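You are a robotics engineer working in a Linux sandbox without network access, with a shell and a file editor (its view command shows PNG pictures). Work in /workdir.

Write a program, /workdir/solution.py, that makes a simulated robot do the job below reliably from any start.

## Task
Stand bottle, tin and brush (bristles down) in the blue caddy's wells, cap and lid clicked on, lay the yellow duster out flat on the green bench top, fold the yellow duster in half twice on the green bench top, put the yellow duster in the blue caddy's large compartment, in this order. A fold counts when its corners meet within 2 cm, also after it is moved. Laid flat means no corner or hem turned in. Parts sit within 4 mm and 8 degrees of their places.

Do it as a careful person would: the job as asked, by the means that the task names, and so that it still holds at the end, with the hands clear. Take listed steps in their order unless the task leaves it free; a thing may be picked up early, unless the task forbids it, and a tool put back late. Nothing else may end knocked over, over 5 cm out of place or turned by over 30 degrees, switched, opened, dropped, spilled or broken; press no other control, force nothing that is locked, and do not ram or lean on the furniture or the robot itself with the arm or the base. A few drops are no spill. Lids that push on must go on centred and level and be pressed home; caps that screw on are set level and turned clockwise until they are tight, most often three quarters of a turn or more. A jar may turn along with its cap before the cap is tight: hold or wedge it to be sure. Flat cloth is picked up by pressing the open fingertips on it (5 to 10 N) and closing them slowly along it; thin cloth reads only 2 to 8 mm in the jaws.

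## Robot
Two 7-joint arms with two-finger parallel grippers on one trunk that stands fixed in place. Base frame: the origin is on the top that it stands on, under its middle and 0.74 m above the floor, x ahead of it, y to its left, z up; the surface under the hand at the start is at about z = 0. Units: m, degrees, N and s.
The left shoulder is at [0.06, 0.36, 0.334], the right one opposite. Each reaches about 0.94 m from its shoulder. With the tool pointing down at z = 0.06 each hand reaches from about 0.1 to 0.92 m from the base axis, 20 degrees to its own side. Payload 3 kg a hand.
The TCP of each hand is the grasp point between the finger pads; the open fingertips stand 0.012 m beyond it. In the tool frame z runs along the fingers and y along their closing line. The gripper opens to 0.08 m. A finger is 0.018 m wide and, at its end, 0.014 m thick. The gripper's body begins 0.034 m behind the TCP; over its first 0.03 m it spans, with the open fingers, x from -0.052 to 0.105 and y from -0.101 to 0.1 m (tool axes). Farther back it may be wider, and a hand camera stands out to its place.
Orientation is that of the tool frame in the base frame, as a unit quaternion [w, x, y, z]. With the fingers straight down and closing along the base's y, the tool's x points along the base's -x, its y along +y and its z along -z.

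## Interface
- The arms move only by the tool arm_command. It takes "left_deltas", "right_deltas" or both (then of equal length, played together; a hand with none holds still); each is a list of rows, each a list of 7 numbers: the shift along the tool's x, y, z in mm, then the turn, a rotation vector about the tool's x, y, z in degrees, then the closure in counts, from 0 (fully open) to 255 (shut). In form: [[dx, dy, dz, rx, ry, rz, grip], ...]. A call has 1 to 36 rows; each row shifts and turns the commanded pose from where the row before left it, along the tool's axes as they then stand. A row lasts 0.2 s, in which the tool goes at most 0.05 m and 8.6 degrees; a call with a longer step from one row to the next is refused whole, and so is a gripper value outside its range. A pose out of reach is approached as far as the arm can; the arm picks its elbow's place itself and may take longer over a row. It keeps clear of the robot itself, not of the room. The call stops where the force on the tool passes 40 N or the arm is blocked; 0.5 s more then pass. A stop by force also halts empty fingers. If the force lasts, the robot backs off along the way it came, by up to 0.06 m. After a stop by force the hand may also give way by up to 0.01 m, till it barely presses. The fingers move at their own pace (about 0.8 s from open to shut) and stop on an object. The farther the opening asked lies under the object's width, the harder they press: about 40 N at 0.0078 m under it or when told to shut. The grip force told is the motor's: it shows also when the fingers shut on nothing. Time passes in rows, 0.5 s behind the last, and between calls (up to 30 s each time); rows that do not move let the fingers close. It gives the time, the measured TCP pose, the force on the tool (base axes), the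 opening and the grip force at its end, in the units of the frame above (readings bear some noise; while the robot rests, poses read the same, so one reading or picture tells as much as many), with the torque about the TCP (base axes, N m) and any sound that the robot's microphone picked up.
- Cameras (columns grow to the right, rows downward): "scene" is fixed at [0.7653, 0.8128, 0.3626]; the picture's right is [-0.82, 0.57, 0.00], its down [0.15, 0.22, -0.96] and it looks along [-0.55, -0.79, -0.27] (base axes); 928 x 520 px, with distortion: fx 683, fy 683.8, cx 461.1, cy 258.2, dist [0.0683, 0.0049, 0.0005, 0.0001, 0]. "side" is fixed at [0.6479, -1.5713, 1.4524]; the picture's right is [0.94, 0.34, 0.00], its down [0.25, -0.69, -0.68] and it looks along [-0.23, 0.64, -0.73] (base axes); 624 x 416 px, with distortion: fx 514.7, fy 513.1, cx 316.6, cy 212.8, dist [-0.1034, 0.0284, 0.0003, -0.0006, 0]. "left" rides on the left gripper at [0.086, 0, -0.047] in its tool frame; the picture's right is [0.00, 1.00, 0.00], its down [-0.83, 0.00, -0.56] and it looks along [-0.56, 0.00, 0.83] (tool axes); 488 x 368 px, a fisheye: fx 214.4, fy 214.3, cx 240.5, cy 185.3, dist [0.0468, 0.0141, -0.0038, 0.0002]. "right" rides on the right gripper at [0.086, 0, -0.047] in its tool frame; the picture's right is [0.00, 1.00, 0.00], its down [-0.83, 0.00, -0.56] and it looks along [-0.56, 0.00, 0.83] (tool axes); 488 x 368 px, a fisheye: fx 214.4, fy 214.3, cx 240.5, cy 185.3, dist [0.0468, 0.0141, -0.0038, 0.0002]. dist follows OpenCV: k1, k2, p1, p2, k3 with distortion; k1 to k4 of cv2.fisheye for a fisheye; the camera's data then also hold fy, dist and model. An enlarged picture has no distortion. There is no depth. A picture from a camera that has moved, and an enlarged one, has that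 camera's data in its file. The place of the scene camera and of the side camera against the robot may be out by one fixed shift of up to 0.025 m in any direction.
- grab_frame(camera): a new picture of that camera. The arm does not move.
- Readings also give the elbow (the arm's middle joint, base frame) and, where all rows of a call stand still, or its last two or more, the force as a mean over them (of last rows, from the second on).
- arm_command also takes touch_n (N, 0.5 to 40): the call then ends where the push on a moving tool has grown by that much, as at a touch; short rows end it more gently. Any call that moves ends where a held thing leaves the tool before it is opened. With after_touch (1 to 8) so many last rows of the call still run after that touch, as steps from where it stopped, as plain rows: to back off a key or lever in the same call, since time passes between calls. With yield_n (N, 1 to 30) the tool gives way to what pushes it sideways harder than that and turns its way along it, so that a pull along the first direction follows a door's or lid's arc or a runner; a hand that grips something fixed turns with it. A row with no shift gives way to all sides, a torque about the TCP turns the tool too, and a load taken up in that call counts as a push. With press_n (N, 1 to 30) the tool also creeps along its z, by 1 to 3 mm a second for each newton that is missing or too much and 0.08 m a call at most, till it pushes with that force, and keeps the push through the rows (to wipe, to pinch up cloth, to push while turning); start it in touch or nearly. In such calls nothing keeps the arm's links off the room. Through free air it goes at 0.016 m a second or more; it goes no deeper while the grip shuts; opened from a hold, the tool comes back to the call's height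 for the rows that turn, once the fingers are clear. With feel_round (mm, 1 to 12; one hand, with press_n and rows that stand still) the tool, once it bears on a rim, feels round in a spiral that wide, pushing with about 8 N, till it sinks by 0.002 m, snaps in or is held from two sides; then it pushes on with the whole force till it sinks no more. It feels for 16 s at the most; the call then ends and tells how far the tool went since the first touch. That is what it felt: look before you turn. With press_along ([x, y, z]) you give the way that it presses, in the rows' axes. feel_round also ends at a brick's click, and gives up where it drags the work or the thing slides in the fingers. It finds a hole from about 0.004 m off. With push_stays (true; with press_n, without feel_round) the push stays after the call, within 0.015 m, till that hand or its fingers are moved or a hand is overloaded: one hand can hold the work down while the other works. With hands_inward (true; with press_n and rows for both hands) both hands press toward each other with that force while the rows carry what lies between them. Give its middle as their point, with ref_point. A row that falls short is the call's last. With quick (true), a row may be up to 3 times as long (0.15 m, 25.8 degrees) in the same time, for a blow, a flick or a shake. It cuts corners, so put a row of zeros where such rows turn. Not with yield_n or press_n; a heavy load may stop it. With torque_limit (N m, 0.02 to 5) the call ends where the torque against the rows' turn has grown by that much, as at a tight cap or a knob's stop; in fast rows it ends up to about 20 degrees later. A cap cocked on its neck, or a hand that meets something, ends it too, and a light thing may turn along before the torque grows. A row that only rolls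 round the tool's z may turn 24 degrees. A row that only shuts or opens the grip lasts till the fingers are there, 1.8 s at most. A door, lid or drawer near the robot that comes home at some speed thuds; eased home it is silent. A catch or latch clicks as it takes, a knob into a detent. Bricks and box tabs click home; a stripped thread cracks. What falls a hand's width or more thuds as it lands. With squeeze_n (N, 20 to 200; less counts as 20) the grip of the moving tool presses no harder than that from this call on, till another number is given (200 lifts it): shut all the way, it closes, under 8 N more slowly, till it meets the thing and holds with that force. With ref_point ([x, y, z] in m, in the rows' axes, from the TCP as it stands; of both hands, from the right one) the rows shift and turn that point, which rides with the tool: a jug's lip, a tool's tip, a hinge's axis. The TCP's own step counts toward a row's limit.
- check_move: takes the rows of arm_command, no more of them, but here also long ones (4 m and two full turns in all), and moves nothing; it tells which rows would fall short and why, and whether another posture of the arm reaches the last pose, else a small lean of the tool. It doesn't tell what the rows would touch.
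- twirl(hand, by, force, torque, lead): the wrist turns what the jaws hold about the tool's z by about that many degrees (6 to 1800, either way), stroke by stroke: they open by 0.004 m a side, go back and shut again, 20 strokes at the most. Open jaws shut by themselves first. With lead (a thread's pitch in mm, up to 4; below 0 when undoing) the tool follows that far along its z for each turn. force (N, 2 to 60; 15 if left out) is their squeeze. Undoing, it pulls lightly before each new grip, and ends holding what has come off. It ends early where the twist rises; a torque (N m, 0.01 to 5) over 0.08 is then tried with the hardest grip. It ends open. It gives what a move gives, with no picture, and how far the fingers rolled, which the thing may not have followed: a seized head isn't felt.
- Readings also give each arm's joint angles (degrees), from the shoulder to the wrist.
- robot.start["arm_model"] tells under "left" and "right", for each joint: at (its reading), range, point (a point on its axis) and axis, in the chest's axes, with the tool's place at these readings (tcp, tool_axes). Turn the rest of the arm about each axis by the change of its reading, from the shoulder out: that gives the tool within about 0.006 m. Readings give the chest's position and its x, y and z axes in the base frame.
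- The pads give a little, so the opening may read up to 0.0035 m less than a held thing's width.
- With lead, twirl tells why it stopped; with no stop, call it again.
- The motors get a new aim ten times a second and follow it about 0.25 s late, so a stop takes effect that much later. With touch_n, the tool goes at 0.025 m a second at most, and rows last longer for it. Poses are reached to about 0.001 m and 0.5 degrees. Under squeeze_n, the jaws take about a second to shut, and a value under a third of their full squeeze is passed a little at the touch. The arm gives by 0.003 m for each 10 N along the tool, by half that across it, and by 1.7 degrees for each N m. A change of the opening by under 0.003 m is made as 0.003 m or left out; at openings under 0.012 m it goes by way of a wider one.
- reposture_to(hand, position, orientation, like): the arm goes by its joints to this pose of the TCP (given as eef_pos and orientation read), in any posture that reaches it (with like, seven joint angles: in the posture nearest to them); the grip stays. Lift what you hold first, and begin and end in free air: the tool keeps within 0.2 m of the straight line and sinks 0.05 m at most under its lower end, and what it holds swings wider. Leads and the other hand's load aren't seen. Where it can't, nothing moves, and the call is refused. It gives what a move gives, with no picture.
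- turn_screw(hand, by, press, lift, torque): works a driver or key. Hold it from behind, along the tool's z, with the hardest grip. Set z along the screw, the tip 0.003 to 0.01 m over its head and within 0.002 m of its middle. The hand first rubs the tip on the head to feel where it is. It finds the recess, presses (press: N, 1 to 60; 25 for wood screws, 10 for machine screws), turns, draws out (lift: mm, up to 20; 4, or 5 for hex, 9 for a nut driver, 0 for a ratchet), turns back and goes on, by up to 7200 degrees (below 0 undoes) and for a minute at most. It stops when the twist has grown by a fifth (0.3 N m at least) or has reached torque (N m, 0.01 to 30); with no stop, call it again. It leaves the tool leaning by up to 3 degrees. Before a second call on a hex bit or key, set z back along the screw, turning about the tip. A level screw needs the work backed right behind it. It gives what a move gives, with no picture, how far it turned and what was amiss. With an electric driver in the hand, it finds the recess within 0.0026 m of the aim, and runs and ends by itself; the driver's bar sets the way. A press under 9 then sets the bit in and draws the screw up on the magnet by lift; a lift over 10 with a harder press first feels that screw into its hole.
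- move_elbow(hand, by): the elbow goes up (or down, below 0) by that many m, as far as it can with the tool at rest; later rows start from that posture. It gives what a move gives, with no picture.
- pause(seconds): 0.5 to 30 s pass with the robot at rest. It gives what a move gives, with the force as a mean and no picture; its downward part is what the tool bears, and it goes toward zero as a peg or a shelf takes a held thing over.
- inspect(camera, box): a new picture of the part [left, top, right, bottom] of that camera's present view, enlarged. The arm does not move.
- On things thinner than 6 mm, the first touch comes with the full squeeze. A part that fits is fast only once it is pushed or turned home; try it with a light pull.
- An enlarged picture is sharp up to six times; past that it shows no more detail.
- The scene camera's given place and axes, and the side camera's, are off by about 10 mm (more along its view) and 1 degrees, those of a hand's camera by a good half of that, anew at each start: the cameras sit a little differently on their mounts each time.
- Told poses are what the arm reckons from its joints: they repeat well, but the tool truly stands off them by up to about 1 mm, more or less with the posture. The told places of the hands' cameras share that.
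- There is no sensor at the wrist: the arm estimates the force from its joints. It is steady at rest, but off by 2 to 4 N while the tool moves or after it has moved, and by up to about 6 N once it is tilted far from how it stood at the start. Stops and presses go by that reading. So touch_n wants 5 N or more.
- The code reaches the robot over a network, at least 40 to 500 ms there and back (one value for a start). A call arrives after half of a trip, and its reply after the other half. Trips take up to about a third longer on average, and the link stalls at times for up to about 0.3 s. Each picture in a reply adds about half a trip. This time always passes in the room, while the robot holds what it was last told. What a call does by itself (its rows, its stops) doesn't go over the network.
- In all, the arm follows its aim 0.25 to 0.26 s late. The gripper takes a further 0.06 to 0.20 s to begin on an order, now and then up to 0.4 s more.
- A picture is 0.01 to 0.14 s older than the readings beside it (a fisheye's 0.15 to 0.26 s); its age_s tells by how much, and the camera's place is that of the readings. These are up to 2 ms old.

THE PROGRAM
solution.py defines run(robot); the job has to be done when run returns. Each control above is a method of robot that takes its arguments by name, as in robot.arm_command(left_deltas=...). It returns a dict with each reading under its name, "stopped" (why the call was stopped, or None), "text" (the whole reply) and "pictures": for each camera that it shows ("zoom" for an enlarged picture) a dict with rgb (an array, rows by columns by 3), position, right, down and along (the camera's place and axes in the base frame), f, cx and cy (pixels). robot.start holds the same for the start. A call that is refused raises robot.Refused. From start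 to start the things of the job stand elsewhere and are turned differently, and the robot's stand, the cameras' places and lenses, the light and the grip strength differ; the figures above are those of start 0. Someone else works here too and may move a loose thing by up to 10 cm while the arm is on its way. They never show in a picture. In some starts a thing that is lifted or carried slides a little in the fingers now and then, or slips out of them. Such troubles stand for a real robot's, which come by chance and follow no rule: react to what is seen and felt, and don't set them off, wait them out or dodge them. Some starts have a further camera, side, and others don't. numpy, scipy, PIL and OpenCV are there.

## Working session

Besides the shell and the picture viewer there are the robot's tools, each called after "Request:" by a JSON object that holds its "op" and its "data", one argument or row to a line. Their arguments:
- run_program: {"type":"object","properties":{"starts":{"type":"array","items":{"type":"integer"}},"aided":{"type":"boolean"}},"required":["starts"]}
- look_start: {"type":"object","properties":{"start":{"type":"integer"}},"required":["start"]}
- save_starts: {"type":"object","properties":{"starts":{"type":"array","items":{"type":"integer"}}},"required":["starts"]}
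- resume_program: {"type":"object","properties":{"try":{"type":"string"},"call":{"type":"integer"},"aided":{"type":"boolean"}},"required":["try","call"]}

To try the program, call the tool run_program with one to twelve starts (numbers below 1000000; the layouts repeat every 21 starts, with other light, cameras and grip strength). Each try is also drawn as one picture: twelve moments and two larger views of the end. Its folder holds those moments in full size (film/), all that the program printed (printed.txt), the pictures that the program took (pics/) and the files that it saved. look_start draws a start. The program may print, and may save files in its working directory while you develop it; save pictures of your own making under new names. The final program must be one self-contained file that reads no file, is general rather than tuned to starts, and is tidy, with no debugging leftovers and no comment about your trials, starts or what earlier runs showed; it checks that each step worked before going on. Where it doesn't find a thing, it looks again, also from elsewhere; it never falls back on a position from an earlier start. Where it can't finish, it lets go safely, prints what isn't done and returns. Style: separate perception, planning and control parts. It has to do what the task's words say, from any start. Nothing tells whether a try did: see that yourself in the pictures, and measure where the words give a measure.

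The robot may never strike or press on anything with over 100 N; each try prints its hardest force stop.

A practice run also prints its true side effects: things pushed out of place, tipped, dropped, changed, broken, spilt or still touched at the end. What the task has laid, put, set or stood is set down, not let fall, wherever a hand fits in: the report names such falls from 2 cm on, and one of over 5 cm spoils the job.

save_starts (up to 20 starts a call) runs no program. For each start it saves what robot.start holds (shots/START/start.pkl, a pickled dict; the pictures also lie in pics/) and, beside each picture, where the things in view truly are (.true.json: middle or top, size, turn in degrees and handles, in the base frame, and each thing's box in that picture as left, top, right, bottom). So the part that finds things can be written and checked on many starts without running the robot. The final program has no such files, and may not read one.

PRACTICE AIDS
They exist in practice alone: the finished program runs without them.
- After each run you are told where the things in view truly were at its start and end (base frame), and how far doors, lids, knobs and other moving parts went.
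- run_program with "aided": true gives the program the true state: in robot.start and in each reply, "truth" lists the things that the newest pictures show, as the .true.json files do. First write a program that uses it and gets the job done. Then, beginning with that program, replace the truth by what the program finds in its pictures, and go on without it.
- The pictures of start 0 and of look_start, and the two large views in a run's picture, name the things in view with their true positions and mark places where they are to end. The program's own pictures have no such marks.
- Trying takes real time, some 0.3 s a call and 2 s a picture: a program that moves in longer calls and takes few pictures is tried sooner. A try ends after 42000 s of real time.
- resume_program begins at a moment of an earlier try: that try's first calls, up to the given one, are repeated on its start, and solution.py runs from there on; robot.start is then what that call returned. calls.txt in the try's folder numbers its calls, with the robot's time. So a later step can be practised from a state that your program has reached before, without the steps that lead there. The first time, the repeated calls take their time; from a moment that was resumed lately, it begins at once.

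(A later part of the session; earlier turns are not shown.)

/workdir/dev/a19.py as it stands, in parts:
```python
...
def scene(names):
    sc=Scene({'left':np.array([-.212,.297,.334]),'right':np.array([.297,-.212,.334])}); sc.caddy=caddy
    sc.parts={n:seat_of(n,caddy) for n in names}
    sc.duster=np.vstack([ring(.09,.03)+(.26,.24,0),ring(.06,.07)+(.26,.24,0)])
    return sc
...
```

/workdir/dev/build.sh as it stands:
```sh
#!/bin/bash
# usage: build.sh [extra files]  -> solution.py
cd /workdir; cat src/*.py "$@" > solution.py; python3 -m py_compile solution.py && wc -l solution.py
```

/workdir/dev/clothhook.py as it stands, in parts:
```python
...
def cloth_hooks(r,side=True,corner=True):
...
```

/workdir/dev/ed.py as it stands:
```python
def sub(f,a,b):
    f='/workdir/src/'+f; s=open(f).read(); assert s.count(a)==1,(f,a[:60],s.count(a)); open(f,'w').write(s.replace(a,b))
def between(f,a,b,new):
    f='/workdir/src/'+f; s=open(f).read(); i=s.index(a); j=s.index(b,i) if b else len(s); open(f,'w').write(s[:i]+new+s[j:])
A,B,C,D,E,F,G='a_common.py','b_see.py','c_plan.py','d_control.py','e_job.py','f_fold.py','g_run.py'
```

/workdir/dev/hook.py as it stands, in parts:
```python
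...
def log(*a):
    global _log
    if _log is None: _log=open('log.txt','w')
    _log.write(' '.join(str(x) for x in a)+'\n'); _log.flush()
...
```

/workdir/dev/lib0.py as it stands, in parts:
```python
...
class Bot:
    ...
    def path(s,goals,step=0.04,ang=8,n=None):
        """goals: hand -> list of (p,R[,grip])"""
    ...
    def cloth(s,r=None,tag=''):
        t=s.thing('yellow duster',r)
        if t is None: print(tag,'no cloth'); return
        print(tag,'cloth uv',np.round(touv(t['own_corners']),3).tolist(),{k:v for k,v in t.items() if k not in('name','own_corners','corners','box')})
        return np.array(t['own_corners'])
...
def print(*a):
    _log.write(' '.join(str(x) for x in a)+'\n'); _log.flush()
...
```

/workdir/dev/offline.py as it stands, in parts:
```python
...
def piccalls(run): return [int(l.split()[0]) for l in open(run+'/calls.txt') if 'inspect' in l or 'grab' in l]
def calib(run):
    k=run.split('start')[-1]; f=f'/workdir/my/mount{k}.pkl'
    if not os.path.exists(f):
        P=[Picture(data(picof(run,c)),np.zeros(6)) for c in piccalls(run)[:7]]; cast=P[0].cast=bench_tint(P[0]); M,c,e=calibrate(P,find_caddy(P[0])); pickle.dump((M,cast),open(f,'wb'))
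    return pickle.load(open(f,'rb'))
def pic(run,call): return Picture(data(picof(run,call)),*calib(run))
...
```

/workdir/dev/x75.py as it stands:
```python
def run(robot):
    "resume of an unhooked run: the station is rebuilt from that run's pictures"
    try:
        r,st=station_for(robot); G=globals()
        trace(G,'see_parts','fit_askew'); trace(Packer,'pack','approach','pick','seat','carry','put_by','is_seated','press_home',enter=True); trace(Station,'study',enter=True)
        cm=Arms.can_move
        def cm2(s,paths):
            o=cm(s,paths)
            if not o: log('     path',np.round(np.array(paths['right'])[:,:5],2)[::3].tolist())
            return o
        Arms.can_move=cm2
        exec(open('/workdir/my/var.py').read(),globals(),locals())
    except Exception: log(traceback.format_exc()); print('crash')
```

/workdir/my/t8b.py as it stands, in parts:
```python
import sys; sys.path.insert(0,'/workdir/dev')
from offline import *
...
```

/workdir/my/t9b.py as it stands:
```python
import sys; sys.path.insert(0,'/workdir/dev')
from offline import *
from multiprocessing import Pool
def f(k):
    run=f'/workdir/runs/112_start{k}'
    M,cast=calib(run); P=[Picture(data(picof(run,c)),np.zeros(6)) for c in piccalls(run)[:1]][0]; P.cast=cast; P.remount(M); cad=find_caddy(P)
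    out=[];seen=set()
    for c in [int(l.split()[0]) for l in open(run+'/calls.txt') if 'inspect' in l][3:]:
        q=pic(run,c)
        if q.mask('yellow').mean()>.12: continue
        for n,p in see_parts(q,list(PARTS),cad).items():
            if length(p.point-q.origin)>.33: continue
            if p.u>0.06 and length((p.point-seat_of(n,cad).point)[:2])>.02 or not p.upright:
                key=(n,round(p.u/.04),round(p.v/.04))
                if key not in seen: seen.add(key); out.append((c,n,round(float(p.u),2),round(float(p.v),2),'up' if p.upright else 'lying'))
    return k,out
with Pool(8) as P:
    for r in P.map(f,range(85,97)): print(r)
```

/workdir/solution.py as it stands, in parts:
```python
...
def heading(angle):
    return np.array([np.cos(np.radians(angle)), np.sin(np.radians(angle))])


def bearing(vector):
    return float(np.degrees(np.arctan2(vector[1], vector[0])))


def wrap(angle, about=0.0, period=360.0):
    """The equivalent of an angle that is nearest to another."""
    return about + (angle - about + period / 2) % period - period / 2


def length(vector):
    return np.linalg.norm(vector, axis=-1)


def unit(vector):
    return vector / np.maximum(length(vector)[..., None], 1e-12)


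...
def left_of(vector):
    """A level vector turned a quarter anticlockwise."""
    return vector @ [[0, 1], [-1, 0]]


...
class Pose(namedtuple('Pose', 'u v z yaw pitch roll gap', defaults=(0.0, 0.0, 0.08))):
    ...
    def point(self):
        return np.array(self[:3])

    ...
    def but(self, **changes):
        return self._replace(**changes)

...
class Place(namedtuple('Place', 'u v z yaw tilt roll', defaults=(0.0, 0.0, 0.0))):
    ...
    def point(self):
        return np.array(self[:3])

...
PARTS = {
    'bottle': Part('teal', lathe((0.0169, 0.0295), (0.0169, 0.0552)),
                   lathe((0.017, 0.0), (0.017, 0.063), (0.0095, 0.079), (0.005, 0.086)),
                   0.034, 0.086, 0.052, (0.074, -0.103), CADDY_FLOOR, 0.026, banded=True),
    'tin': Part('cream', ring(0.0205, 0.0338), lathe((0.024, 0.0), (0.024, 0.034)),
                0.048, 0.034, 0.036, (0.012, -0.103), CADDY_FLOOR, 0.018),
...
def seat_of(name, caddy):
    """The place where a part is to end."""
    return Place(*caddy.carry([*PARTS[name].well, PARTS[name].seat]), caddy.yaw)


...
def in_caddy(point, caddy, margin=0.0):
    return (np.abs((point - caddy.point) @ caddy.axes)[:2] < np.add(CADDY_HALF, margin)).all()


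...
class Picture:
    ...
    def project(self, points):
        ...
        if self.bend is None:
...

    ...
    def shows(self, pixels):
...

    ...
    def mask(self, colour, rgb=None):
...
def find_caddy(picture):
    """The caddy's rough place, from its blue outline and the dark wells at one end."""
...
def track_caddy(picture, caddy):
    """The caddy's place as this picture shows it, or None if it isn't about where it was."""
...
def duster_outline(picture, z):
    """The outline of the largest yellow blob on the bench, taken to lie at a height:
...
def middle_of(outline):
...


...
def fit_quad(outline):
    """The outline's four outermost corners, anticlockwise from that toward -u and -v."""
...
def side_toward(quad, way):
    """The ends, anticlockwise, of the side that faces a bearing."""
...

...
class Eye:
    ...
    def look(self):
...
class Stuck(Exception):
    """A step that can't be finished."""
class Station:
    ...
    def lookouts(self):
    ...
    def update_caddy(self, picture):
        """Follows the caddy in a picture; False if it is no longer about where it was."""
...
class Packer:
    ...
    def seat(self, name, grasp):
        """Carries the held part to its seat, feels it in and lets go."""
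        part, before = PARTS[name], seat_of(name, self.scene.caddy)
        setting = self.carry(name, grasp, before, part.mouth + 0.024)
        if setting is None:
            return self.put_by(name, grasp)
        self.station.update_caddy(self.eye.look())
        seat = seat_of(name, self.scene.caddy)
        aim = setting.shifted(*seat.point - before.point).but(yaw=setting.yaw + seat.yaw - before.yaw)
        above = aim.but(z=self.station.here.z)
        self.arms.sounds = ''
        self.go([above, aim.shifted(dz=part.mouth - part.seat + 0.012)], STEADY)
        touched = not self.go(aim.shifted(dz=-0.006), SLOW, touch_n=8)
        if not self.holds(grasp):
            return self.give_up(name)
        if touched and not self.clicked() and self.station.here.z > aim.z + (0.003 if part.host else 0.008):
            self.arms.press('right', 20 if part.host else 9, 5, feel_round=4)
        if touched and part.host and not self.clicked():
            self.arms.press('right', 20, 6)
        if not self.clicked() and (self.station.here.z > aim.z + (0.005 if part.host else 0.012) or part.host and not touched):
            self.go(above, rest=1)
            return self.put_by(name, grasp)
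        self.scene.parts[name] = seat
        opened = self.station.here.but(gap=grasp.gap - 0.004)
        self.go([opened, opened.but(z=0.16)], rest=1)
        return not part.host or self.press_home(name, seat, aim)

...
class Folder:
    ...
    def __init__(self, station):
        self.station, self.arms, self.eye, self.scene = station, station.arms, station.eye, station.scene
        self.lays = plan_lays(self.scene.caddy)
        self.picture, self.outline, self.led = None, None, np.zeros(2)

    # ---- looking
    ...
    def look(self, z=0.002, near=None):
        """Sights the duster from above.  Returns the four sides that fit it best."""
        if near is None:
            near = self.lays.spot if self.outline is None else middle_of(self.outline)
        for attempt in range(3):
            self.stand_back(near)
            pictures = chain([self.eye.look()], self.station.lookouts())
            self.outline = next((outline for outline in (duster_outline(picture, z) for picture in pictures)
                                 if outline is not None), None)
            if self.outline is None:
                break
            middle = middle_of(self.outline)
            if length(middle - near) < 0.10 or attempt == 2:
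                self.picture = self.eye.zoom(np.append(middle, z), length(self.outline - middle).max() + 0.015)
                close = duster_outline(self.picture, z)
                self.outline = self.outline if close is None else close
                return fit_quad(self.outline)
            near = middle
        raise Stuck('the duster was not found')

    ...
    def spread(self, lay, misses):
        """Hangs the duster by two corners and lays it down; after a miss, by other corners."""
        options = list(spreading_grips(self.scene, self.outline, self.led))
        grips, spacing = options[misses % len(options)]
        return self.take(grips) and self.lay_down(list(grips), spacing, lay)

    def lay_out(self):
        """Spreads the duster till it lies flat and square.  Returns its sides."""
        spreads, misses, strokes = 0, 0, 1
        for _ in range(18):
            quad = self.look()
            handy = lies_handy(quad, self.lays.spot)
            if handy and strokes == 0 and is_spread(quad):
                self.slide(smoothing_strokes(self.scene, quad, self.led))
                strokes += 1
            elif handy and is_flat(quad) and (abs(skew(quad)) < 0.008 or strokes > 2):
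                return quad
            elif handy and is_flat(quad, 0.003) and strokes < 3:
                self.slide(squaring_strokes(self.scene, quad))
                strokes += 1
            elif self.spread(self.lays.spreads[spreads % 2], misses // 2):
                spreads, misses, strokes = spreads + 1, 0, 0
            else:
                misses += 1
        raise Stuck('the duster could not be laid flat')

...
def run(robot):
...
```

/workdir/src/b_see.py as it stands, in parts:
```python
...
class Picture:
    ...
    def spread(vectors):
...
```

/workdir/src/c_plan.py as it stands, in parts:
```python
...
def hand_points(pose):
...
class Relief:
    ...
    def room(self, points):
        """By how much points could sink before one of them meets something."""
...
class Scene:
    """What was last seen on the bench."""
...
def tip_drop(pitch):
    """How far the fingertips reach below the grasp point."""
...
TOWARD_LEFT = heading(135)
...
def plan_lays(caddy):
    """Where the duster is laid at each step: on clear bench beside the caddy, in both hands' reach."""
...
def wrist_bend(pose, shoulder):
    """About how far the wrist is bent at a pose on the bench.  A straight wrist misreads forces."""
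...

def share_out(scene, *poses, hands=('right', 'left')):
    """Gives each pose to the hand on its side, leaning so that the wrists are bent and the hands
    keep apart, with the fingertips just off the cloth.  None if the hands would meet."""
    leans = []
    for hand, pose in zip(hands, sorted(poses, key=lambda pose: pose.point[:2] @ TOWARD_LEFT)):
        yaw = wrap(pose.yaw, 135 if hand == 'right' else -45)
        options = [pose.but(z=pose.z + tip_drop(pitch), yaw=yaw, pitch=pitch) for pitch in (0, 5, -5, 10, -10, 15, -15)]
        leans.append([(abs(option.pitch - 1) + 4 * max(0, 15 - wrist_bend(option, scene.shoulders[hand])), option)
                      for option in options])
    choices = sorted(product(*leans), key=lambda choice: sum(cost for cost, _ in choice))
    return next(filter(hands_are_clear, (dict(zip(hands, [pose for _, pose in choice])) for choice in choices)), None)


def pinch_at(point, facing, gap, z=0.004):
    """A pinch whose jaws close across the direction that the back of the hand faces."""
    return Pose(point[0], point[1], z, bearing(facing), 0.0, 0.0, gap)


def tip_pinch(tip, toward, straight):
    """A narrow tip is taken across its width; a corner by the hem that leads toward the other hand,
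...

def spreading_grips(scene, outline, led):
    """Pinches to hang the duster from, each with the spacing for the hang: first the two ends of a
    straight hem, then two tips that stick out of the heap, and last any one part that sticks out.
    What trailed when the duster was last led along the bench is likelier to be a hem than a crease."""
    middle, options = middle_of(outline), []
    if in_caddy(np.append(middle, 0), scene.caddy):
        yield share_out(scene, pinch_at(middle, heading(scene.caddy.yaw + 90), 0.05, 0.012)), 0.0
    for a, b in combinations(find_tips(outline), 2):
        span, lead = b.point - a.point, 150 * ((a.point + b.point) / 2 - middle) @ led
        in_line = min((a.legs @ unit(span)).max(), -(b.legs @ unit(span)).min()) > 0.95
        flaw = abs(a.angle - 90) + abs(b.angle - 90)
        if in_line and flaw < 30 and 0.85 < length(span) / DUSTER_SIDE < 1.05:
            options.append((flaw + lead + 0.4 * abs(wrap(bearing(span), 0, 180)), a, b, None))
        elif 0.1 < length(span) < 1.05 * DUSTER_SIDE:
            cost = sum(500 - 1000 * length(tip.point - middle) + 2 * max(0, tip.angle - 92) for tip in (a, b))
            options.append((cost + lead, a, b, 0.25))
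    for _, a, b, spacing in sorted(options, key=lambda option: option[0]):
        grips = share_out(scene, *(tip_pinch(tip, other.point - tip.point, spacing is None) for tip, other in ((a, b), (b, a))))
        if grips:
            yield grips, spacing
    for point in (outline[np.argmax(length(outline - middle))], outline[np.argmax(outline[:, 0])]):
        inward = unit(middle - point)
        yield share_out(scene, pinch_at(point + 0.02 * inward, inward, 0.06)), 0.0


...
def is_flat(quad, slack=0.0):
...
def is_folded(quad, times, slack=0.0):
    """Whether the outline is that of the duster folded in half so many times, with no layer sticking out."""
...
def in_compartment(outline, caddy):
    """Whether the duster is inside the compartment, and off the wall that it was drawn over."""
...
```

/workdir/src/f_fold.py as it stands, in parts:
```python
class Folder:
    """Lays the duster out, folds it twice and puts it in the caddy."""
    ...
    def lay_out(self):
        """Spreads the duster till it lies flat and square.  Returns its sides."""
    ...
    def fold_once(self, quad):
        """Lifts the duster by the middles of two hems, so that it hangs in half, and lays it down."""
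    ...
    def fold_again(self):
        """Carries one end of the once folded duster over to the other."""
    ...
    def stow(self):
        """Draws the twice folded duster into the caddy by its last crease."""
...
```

```bash
cd /workdir
cat > my/e113.py <<'EOF'
import sys; sys.path.insert(0,'/workdir/dev')
from ed import *
between(C,'def share_out(','def pinch_at(','''def share_out(scene, *poses, hands=('right', 'left')):
    """Gives each pose to the hand on its side, leaning so that the wrists are bent and the hands keep apart,
    with the fingertips just off the cloth.  None if the hands would meet each other or the caddy."""
    leans = []
    for hand, pose in zip(hands, sorted(poses, key=lambda pose: pose.point[:2] @ TOWARD_LEFT)):
        yaw = wrap(pose.yaw, 135 if hand == 'right' else -45)
        relief = scene.relief(0.003, hollow=in_caddy(pose.point, scene.caddy, -0.04))
        options = [pose.but(z=pose.z + tip_drop(pitch), yaw=yaw, pitch=pitch) for pitch in (0, 5, -5, 10, -10, 15, -15)]
        leans.append([(abs(option.pitch - 1) + 4 * max(0, 15 - wrist_bend(option, scene.shoulders[hand])), option)
                      for option in options if relief.room(hand_points(option)) > 0])
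    choices = sorted(product(*leans), key=lambda choice: sum(cost for cost, _ in choice))
    return next(filter(hands_are_clear, (dict(zip(hands, [pose for _, pose in choice])) for choice in choices)), None)


''')
between(C,'def spreading_grips(','    for a, b in combinations(find_tips','''def opening_grips(scene, ends):
    """Pinches at the ends of a folded duster's side.  Both fingertips rest on the top layer, so they take it alone."""
    along, inset = unit(ends[1] - ends[0]), min(0.04, (length(ends[1] - ends[0]) - 0.112) / 2)
    return share_out(scene, *(pinch_at(end + inset * facing + 0.032 * left_of(along), facing, 0.037)
                              for end, facing in zip(ends, (along, -along))))


def spreading_grips(scene, outline, led):
    """Pinches to hang the duster from, each with the spacing for the hang: first the top layer if it is folded,
    then the two ends of a straight hem, then two tips that stick out of the heap, and last any one part that sticks
    out.  What trailed when the duster was last led along the bench is likelier to be a hem than a crease."""
    middle, quad, options = middle_of(outline), fit_quad(outline), []
    if in_caddy(np.append(middle, 0), scene.caddy):
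        yield share_out(scene, pinch_at(middle, heading(scene.caddy.yaw + 90), 0.05, 0.012)), 0.0
    elif is_folded(quad, 1, 0.02) or is_folded(quad, 2, 0.02):
        yield opening_grips(scene, side_toward(quad, bearing(-led))), None
''')
sub(C,'''        grips = share_out(scene, *(tip_pinch(tip, other.point - tip.point, spacing is None) for tip, other in ((a, b), (b, a))))
        if grips:
            yield grips, spacing
''','''        pinches = [tip_pinch(tip, other.point - tip.point, spacing is None) for tip, other in ((a, b), (b, a))]
        yield share_out(scene, *pinches), spacing
''')
sub(F,'''        options = list(spreading_grips(self.scene, self.outline, self.led))
''','''        options = [(grips, spacing) for grips, spacing in spreading_grips(self.scene, self.outline, self.led) if grips]
        if not options:
            raise Stuck('the hands find no room to take the duster')
''')
sub(F,'''        spreads, misses, strokes = 0, 0, 1
''','''        spreads, misses, strokes = int(self.led[1] > 0), 0, 1
''')
sub(F,'''        self.lays = plan_lays(self.scene.caddy)
        self.picture, self.outline, self.led = None, None, np.zeros(2)
''','''        self.scene.duster = None
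        self.picture, self.outline, self.led = None, None, np.zeros(2)

    @property
    def lays(self):
        return plan_lays(self.scene.caddy)
''')
sub(F,'''            pictures = chain([self.eye.look()], self.station.lookouts())
''','''            overview = self.eye.look()
            self.station.update_caddy(overview)
            pictures = chain([overview], self.station.lookouts())
''')
sub(F,'''            self.station.update_caddy(self.eye.look())
            neat''','''            neat''')
EOF
python my/e113.py && bash dev/build.sh
cat > my/t12.py <<'EOF'
# grips of the old and the new planner on the same pictures
import sys; sys.path.insert(0,'/workdir/dev')
from offline import *
OLD=dict(globals()); exec(open('/workdir/src_bak_112/c_plan.py').read(),OLD)
exec(open('/workdir/src/c_plan.py').read())
from multiprocessing import Pool
def f(run):
    M,cast=calib(run); P=pic(run,piccalls(run)[0]); cad=track_caddy(P,find_caddy(P))
    sc=Scene({'left':np.array([-.212,.297,.334]),'right':np.array([.297,-.212,.334])}); sc.caddy=cad
    calls=[int(l.split()[0]) for l in open(run+'/calls.txt') if 'inspect' in l]; out=[]; led=np.zeros(2)
    for c in calls[3:]:
        q=pic(run,c)
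        if q.mask('yellow').mean()<.08: continue
        o=duster_outline(q,.002)
        if o is None or not q.shows(q.project(np.insert(o,2,.002,axis=1))).all(): continue
        Q=fit_quad(o); w=pic(run,c-1); t=track_caddy(w,sc.caddy)
        if t is None:
            r=find_caddy(w); t=track_caddy(w,r) if r else None
        if t: sc.caddy=t
        sc.parts={n:seat_of(n,sc.caddy) for n in PARTS}
        def plan(G):
            if is_flat(Q): return 'crease',G['crease_grips'](sc,Q,90)
            if is_folded(Q,1):
                near,far=np.array(side_toward(Q,0)),np.array(side_toward(Q,180)[::-1]); return 'end',G['end_grips'](sc,o,near,unit((far-near).sum(axis=0)))
            if is_folded(Q,2): return 'bundle',None if in_compartment(o,sc.caddy) else G['bundle_grip'](sc,o,Q)[0]
            return 'spread',next(g for g,_ in G['spreading_grips'](sc,o,led) if g)
        (k,a),(_,b)=plan(OLD),plan(globals()); s=lambda g:g and {h[0]:np.round(p[:5],2).tolist() for h,p in g.items()}
        if s(a)!=s(b): out.append('%s %d %s %s -> %s'%(run[-11:],c,k,s(a),s(b)))
        led=heading(90)
    return out
with Pool(8) as P:
    for out in P.map(f,['/workdir/runs/112_start%d'%k for k in range(85,97)]+['/workdir/runs/111_start%d'%k for k in range(73,85)]):
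        for l in out: print(l)
EOF
time python my/t12.py | sed 's/, 0.02,/,/g' | cut -c1-230
```

```text
1919 solution.pymultiprocessing.pool.RemoteTraceback: 
"""
Traceback (most recent call last):
  File "/workdir/my/t12.py", line 16, in f
    Q=fit_quad(o); w=pic(run,c-1); t=track_caddy(w,sc.caddy)
                     ~~~^^^^^^^^^
  File "/workdir/dev/offline.py", line 23, in pic
    def pic(run,call): return Picture(data(picof(run,call)),*calib(run))
                                           ~~~~~^^^^^^^^^^
  File "/workdir/dev/offline.py", line 16, in picof
    return files[calls.index(call)]
                 ~~~~~~~~~~~^^^^^^
ValueError: 73 is not in list
"""

The above exception was the direct cause of the following exception:

Traceback (most recent call last):
  File "/workdir/my/t12.py", line 32, in <module>
    for out in P.map(f,['/workdir/runs/112_start%d'%k for k in range(85,97)]+['/workdir/runs/111_start%d'%k for k in range(73,85)]):
               ~~~~~^^^^^^^^^^^^^^^^^^^^^^^^^^^^^^^^^^^^^^^^^^^^^^^^^^^^^^^^^^^^^^^^^^^^^^^^^^^^^^^^^^^^^^^^^^^^^^^^^^^^^^^^^^^^^^^
ValueError: 73 is not in list

real	0m24.801s
user	0m45.866s
sys	0m2.226s
```

```bash
cd /workdir; sed -i "s/if q.mask('yellow').mean()<.08: continue/if q.mask('yellow').mean()<.08 or c-1 not in piccalls(run): continue/" my/t12.py; time python my/t12.py | sed 's/, 0.02,/,/g' | cut -c1-230
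```

```text
112_start86 217 spread {'r': [0.43, 0.16, 180.44, -15.0], 'l': [0.21, 0.16, 0.44, 5.0]} -> {'r': [0.43, 0.16, 180.44, 15.0], 'l': [0.21, 0.16, 0.44, 5.0]}
112_start86 250 spread {'r': [0.43, 0.33, 180.22, 0.0], 'l': [0.22, 0.33, 0.22, 5.0]} -> {'r': [0.44, 0.23, 178.28, -5.0], 'l': [0.2, 0.24, -1.72, 5.0]}
112_start86 253 spread {'r': [0.43, 0.33, 180.43, 0.0], 'l': [0.22, 0.33, 0.43, 5.0]} -> {'r': [0.44, 0.23, 178.25, -5.0], 'l': [0.2, 0.24, -1.75, 5.0]}
112_start86 285 spread {'r': [0.44, 0.12, 180.09, -15.0], 'l': [0.22, 0.12, 0.09, 5.0]} -> {'r': [0.44, 0.14, 180.09, 15.0], 'l': [0.22, 0.14, 0.09, 5.0]}
112_start86 302 spread {'r': [0.19, 0.31, 83.32, 5.0], 'l': [0.21, 0.4, -115.42, -10.0]} -> {'r': [0.45, 0.31, 177.79, 0.0], 'l': [0.22, 0.32, -2.21, 5.0]}
112_start86 307 spread {'r': [0.19, 0.31, 83.01, 5.0], 'l': [0.21, 0.4, -113.99, -10.0]} -> {'r': [0.45, 0.32, 177.61, 0.0], 'l': [0.22, 0.32, -2.39, 5.0]}
112_start86 312 spread {'r': [0.19, 0.31, 83.16, 5.0], 'l': [0.21, 0.4, -115.94, -10.0]} -> {'r': [0.45, 0.31, 177.75, 0.0], 'l': [0.22, 0.32, -2.25, 5.0]}
112_start86 327 spread {'r': [0.19, 0.31, 83.61, 5.0], 'l': [0.21, 0.4, -115.07, -10.0]} -> {'r': [0.45, 0.32, 177.8, 0.0], 'l': [0.22, 0.32, -2.2, 5.0]}
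112_start86 342 spread {'r': [0.45, 0.3, 177.89, 0.0], 'l': [0.24, 0.31, -2.11, 5.0]} -> {'r': [0.45, 0.32, 178.02, 0.0], 'l': [0.24, 0.33, -1.98, 5.0]}
112_start86 361 spread {'r': [0.46, 0.12, 194.4, -10.0], 'l': [0.2, 0.12, 24.18, 5.0]} -> {'r': [0.46, 0.12, 194.4, 15.0], 'l': [0.2, 0.12, 24.18, 5.0]}
112_start86 429 spread {'r': [0.46, 0.13, 180.82, -15.0], 'l': [0.21, 0.13, -36.69, 5.0]} -> {'r': [0.46, 0.13, 180.82, 15.0], 'l': [0.21, 0.13, -36.69, 5.0]}
112_start86 446 spread {'r': [0.48, 0.4, 211.18, 0.0], 'l': [0.21, 0.41, -15.06, 5.0]} -> {'r': [0.21, 0.4, -29.61, 0.0]}
112_start86 461 spread {'r': [0.46, 0.42, 222.61, 0.0], 'l': [0.21, 0.41, -25.35, 5.0]} -> {'r': [0.21, 0.4, -30.49, 0.0]}
112_start89 242 spread {'r': [0.44, 0.14, 181.32, -15.0], 'l': [0.23, 0.14, 1.32, 5.0]} -> {'r': [0.44, 0.14, 181.32, 15.0], 'l': [0.23, 0.14, 1.32, 5.0]}
112_start90 218 spread {'r': [0.44, 0.14, 180.68, -15.0], 'l': [0.22, 0.14, 0.68, 5.0]} -> {'r': [0.44, 0.14, 180.68, 15.0], 'l': [0.22, 0.14, 0.68, 5.0]}
112_start91 138 spread {'r': [0.44, 0.16, 183.91, -10.0], 'l': [0.23, 0.14, 3.91, 5.0]} -> {'r': [0.44, 0.16, 183.91, 15.0], 'l': [0.23, 0.14, 3.91, 5.0]}
112_start93 168 spread {'r': [0.44, 0.15, 182.4, -15.0], 'l': [0.23, 0.14, 2.4, 5.0]} -> {'r': [0.44, 0.15, 182.4, 15.0], 'l': [0.23, 0.14, 2.4, 5.0]}
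112_start95 151 spread {'r': [0.43, 0.14, 180.78, -15.0], 'l': [0.22, 0.14, 0.78, 5.0]} -> {'r': [0.43, 0.14, 180.78, 15.0], 'l': [0.22, 0.14, 0.78, 5.0]}
112_start96 132 spread {'r': [0.44, 0.15, 183.03, -10.0], 'l': [0.23, 0.14, 3.03, 5.0]} -> {'r': [0.44, 0.15, 183.03, 15.0], 'l': [0.23, 0.14, 3.03, 5.0]}
111_start73 245 spread {'r': [0.41, 0.15, 176.64, -15.0], 'l': [0.2, 0.16, -3.36, 5.0]} -> {'r': [0.41, 0.15, 176.64, 15.0], 'l': [0.2, 0.16, -3.36, 5.0]}
111_start74 145 spread {'r': [0.44, 0.15, 182.79, -15.0], 'l': [0.23, 0.14, 2.79, 5.0]} -> {'r': [0.44, 0.15, 182.79, 15.0], 'l': [0.23, 0.14, 2.79, 5.0]}
111_start75 138 spread {'r': [0.44, 0.15, 183.27, -10.0], 'l': [0.23, 0.14, 3.27, 5.0]} -> {'r': [0.44, 0.15, 183.27, 15.0], 'l': [0.23, 0.14, 3.27, 5.0]}
111_start78 138 spread {'r': [0.44, 0.15, 181.95, -10.0], 'l': [0.23, 0.14, 1.95, 5.0]} -> {'r': [0.44, 0.15, 181.95, 15.0], 'l': [0.23, 0.14, 1.95, 5.0]}
111_start80 170 spread {'r': [0.44, 0.15, 182.13, -15.0], 'l': [0.23, 0.14, 2.13, 5.0]} -> {'r': [0.44, 0.15, 182.13, 15.0], 'l': [0.23, 0.14, 2.13, 5.0]}
111_start81 140 spread {'r': [0.44, 0.16, 182.48, -10.0], 'l': [0.23, 0.15, 2.48, 5.0]} -> {'r': [0.44, 0.16, 182.48, 15.0], 'l': [0.23, 0.15, 2.48, 5.0]}
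real	0m26.287s
user	0m48.794s
sys	0m1.801s
```

```bash
cd /workdir; cat > my/var.py <<'EOF'
cloth_hooks(r,False,False)
st.scene.parts={n:seat_of(n,st.scene.caddy) for n in PARTS}
f=Folder(st); k=r.k; count=[0]
def limit(count=count,sp=Folder.spread):
    def sp2(s,*a):
        count[0]+=1
        if count[0]>6: raise Stuck('too many spreads')
        return sp(s,*a)
    Folder.spread=sp2
limit()
try:
    if k%4==0:
        f.look(); f.spread(f.lays.spreads[0],0); f.look(); f.spread(f.lays.spreads[1],0); log('STAGE forced second pass done')
    q=f.lay_out(); log('STAGE flat',count[0]); count[0]=0
    ok=f.fold_once(q); log('STAGE fold1',ok)
    if k%3==2: log('STAGE fold2',f.fold_again())
    q=f.lay_out(); log('STAGE reopened',count[0]); print('reopened',k%3==2 and 'twice' or 'once',count[0]); count[0]=0
    ok=f.fold_once(q) and f.fold_again() and f.stow(); log('STAGE stowed',ok); print('stowed',ok)
except Stuck as e: log('STUCK',e); print('stuck',e)
EOF
bash dev/build.sh dev/hook.py dev/clothhook.py dev/x75.py
```

```text
2051 solution.py
```

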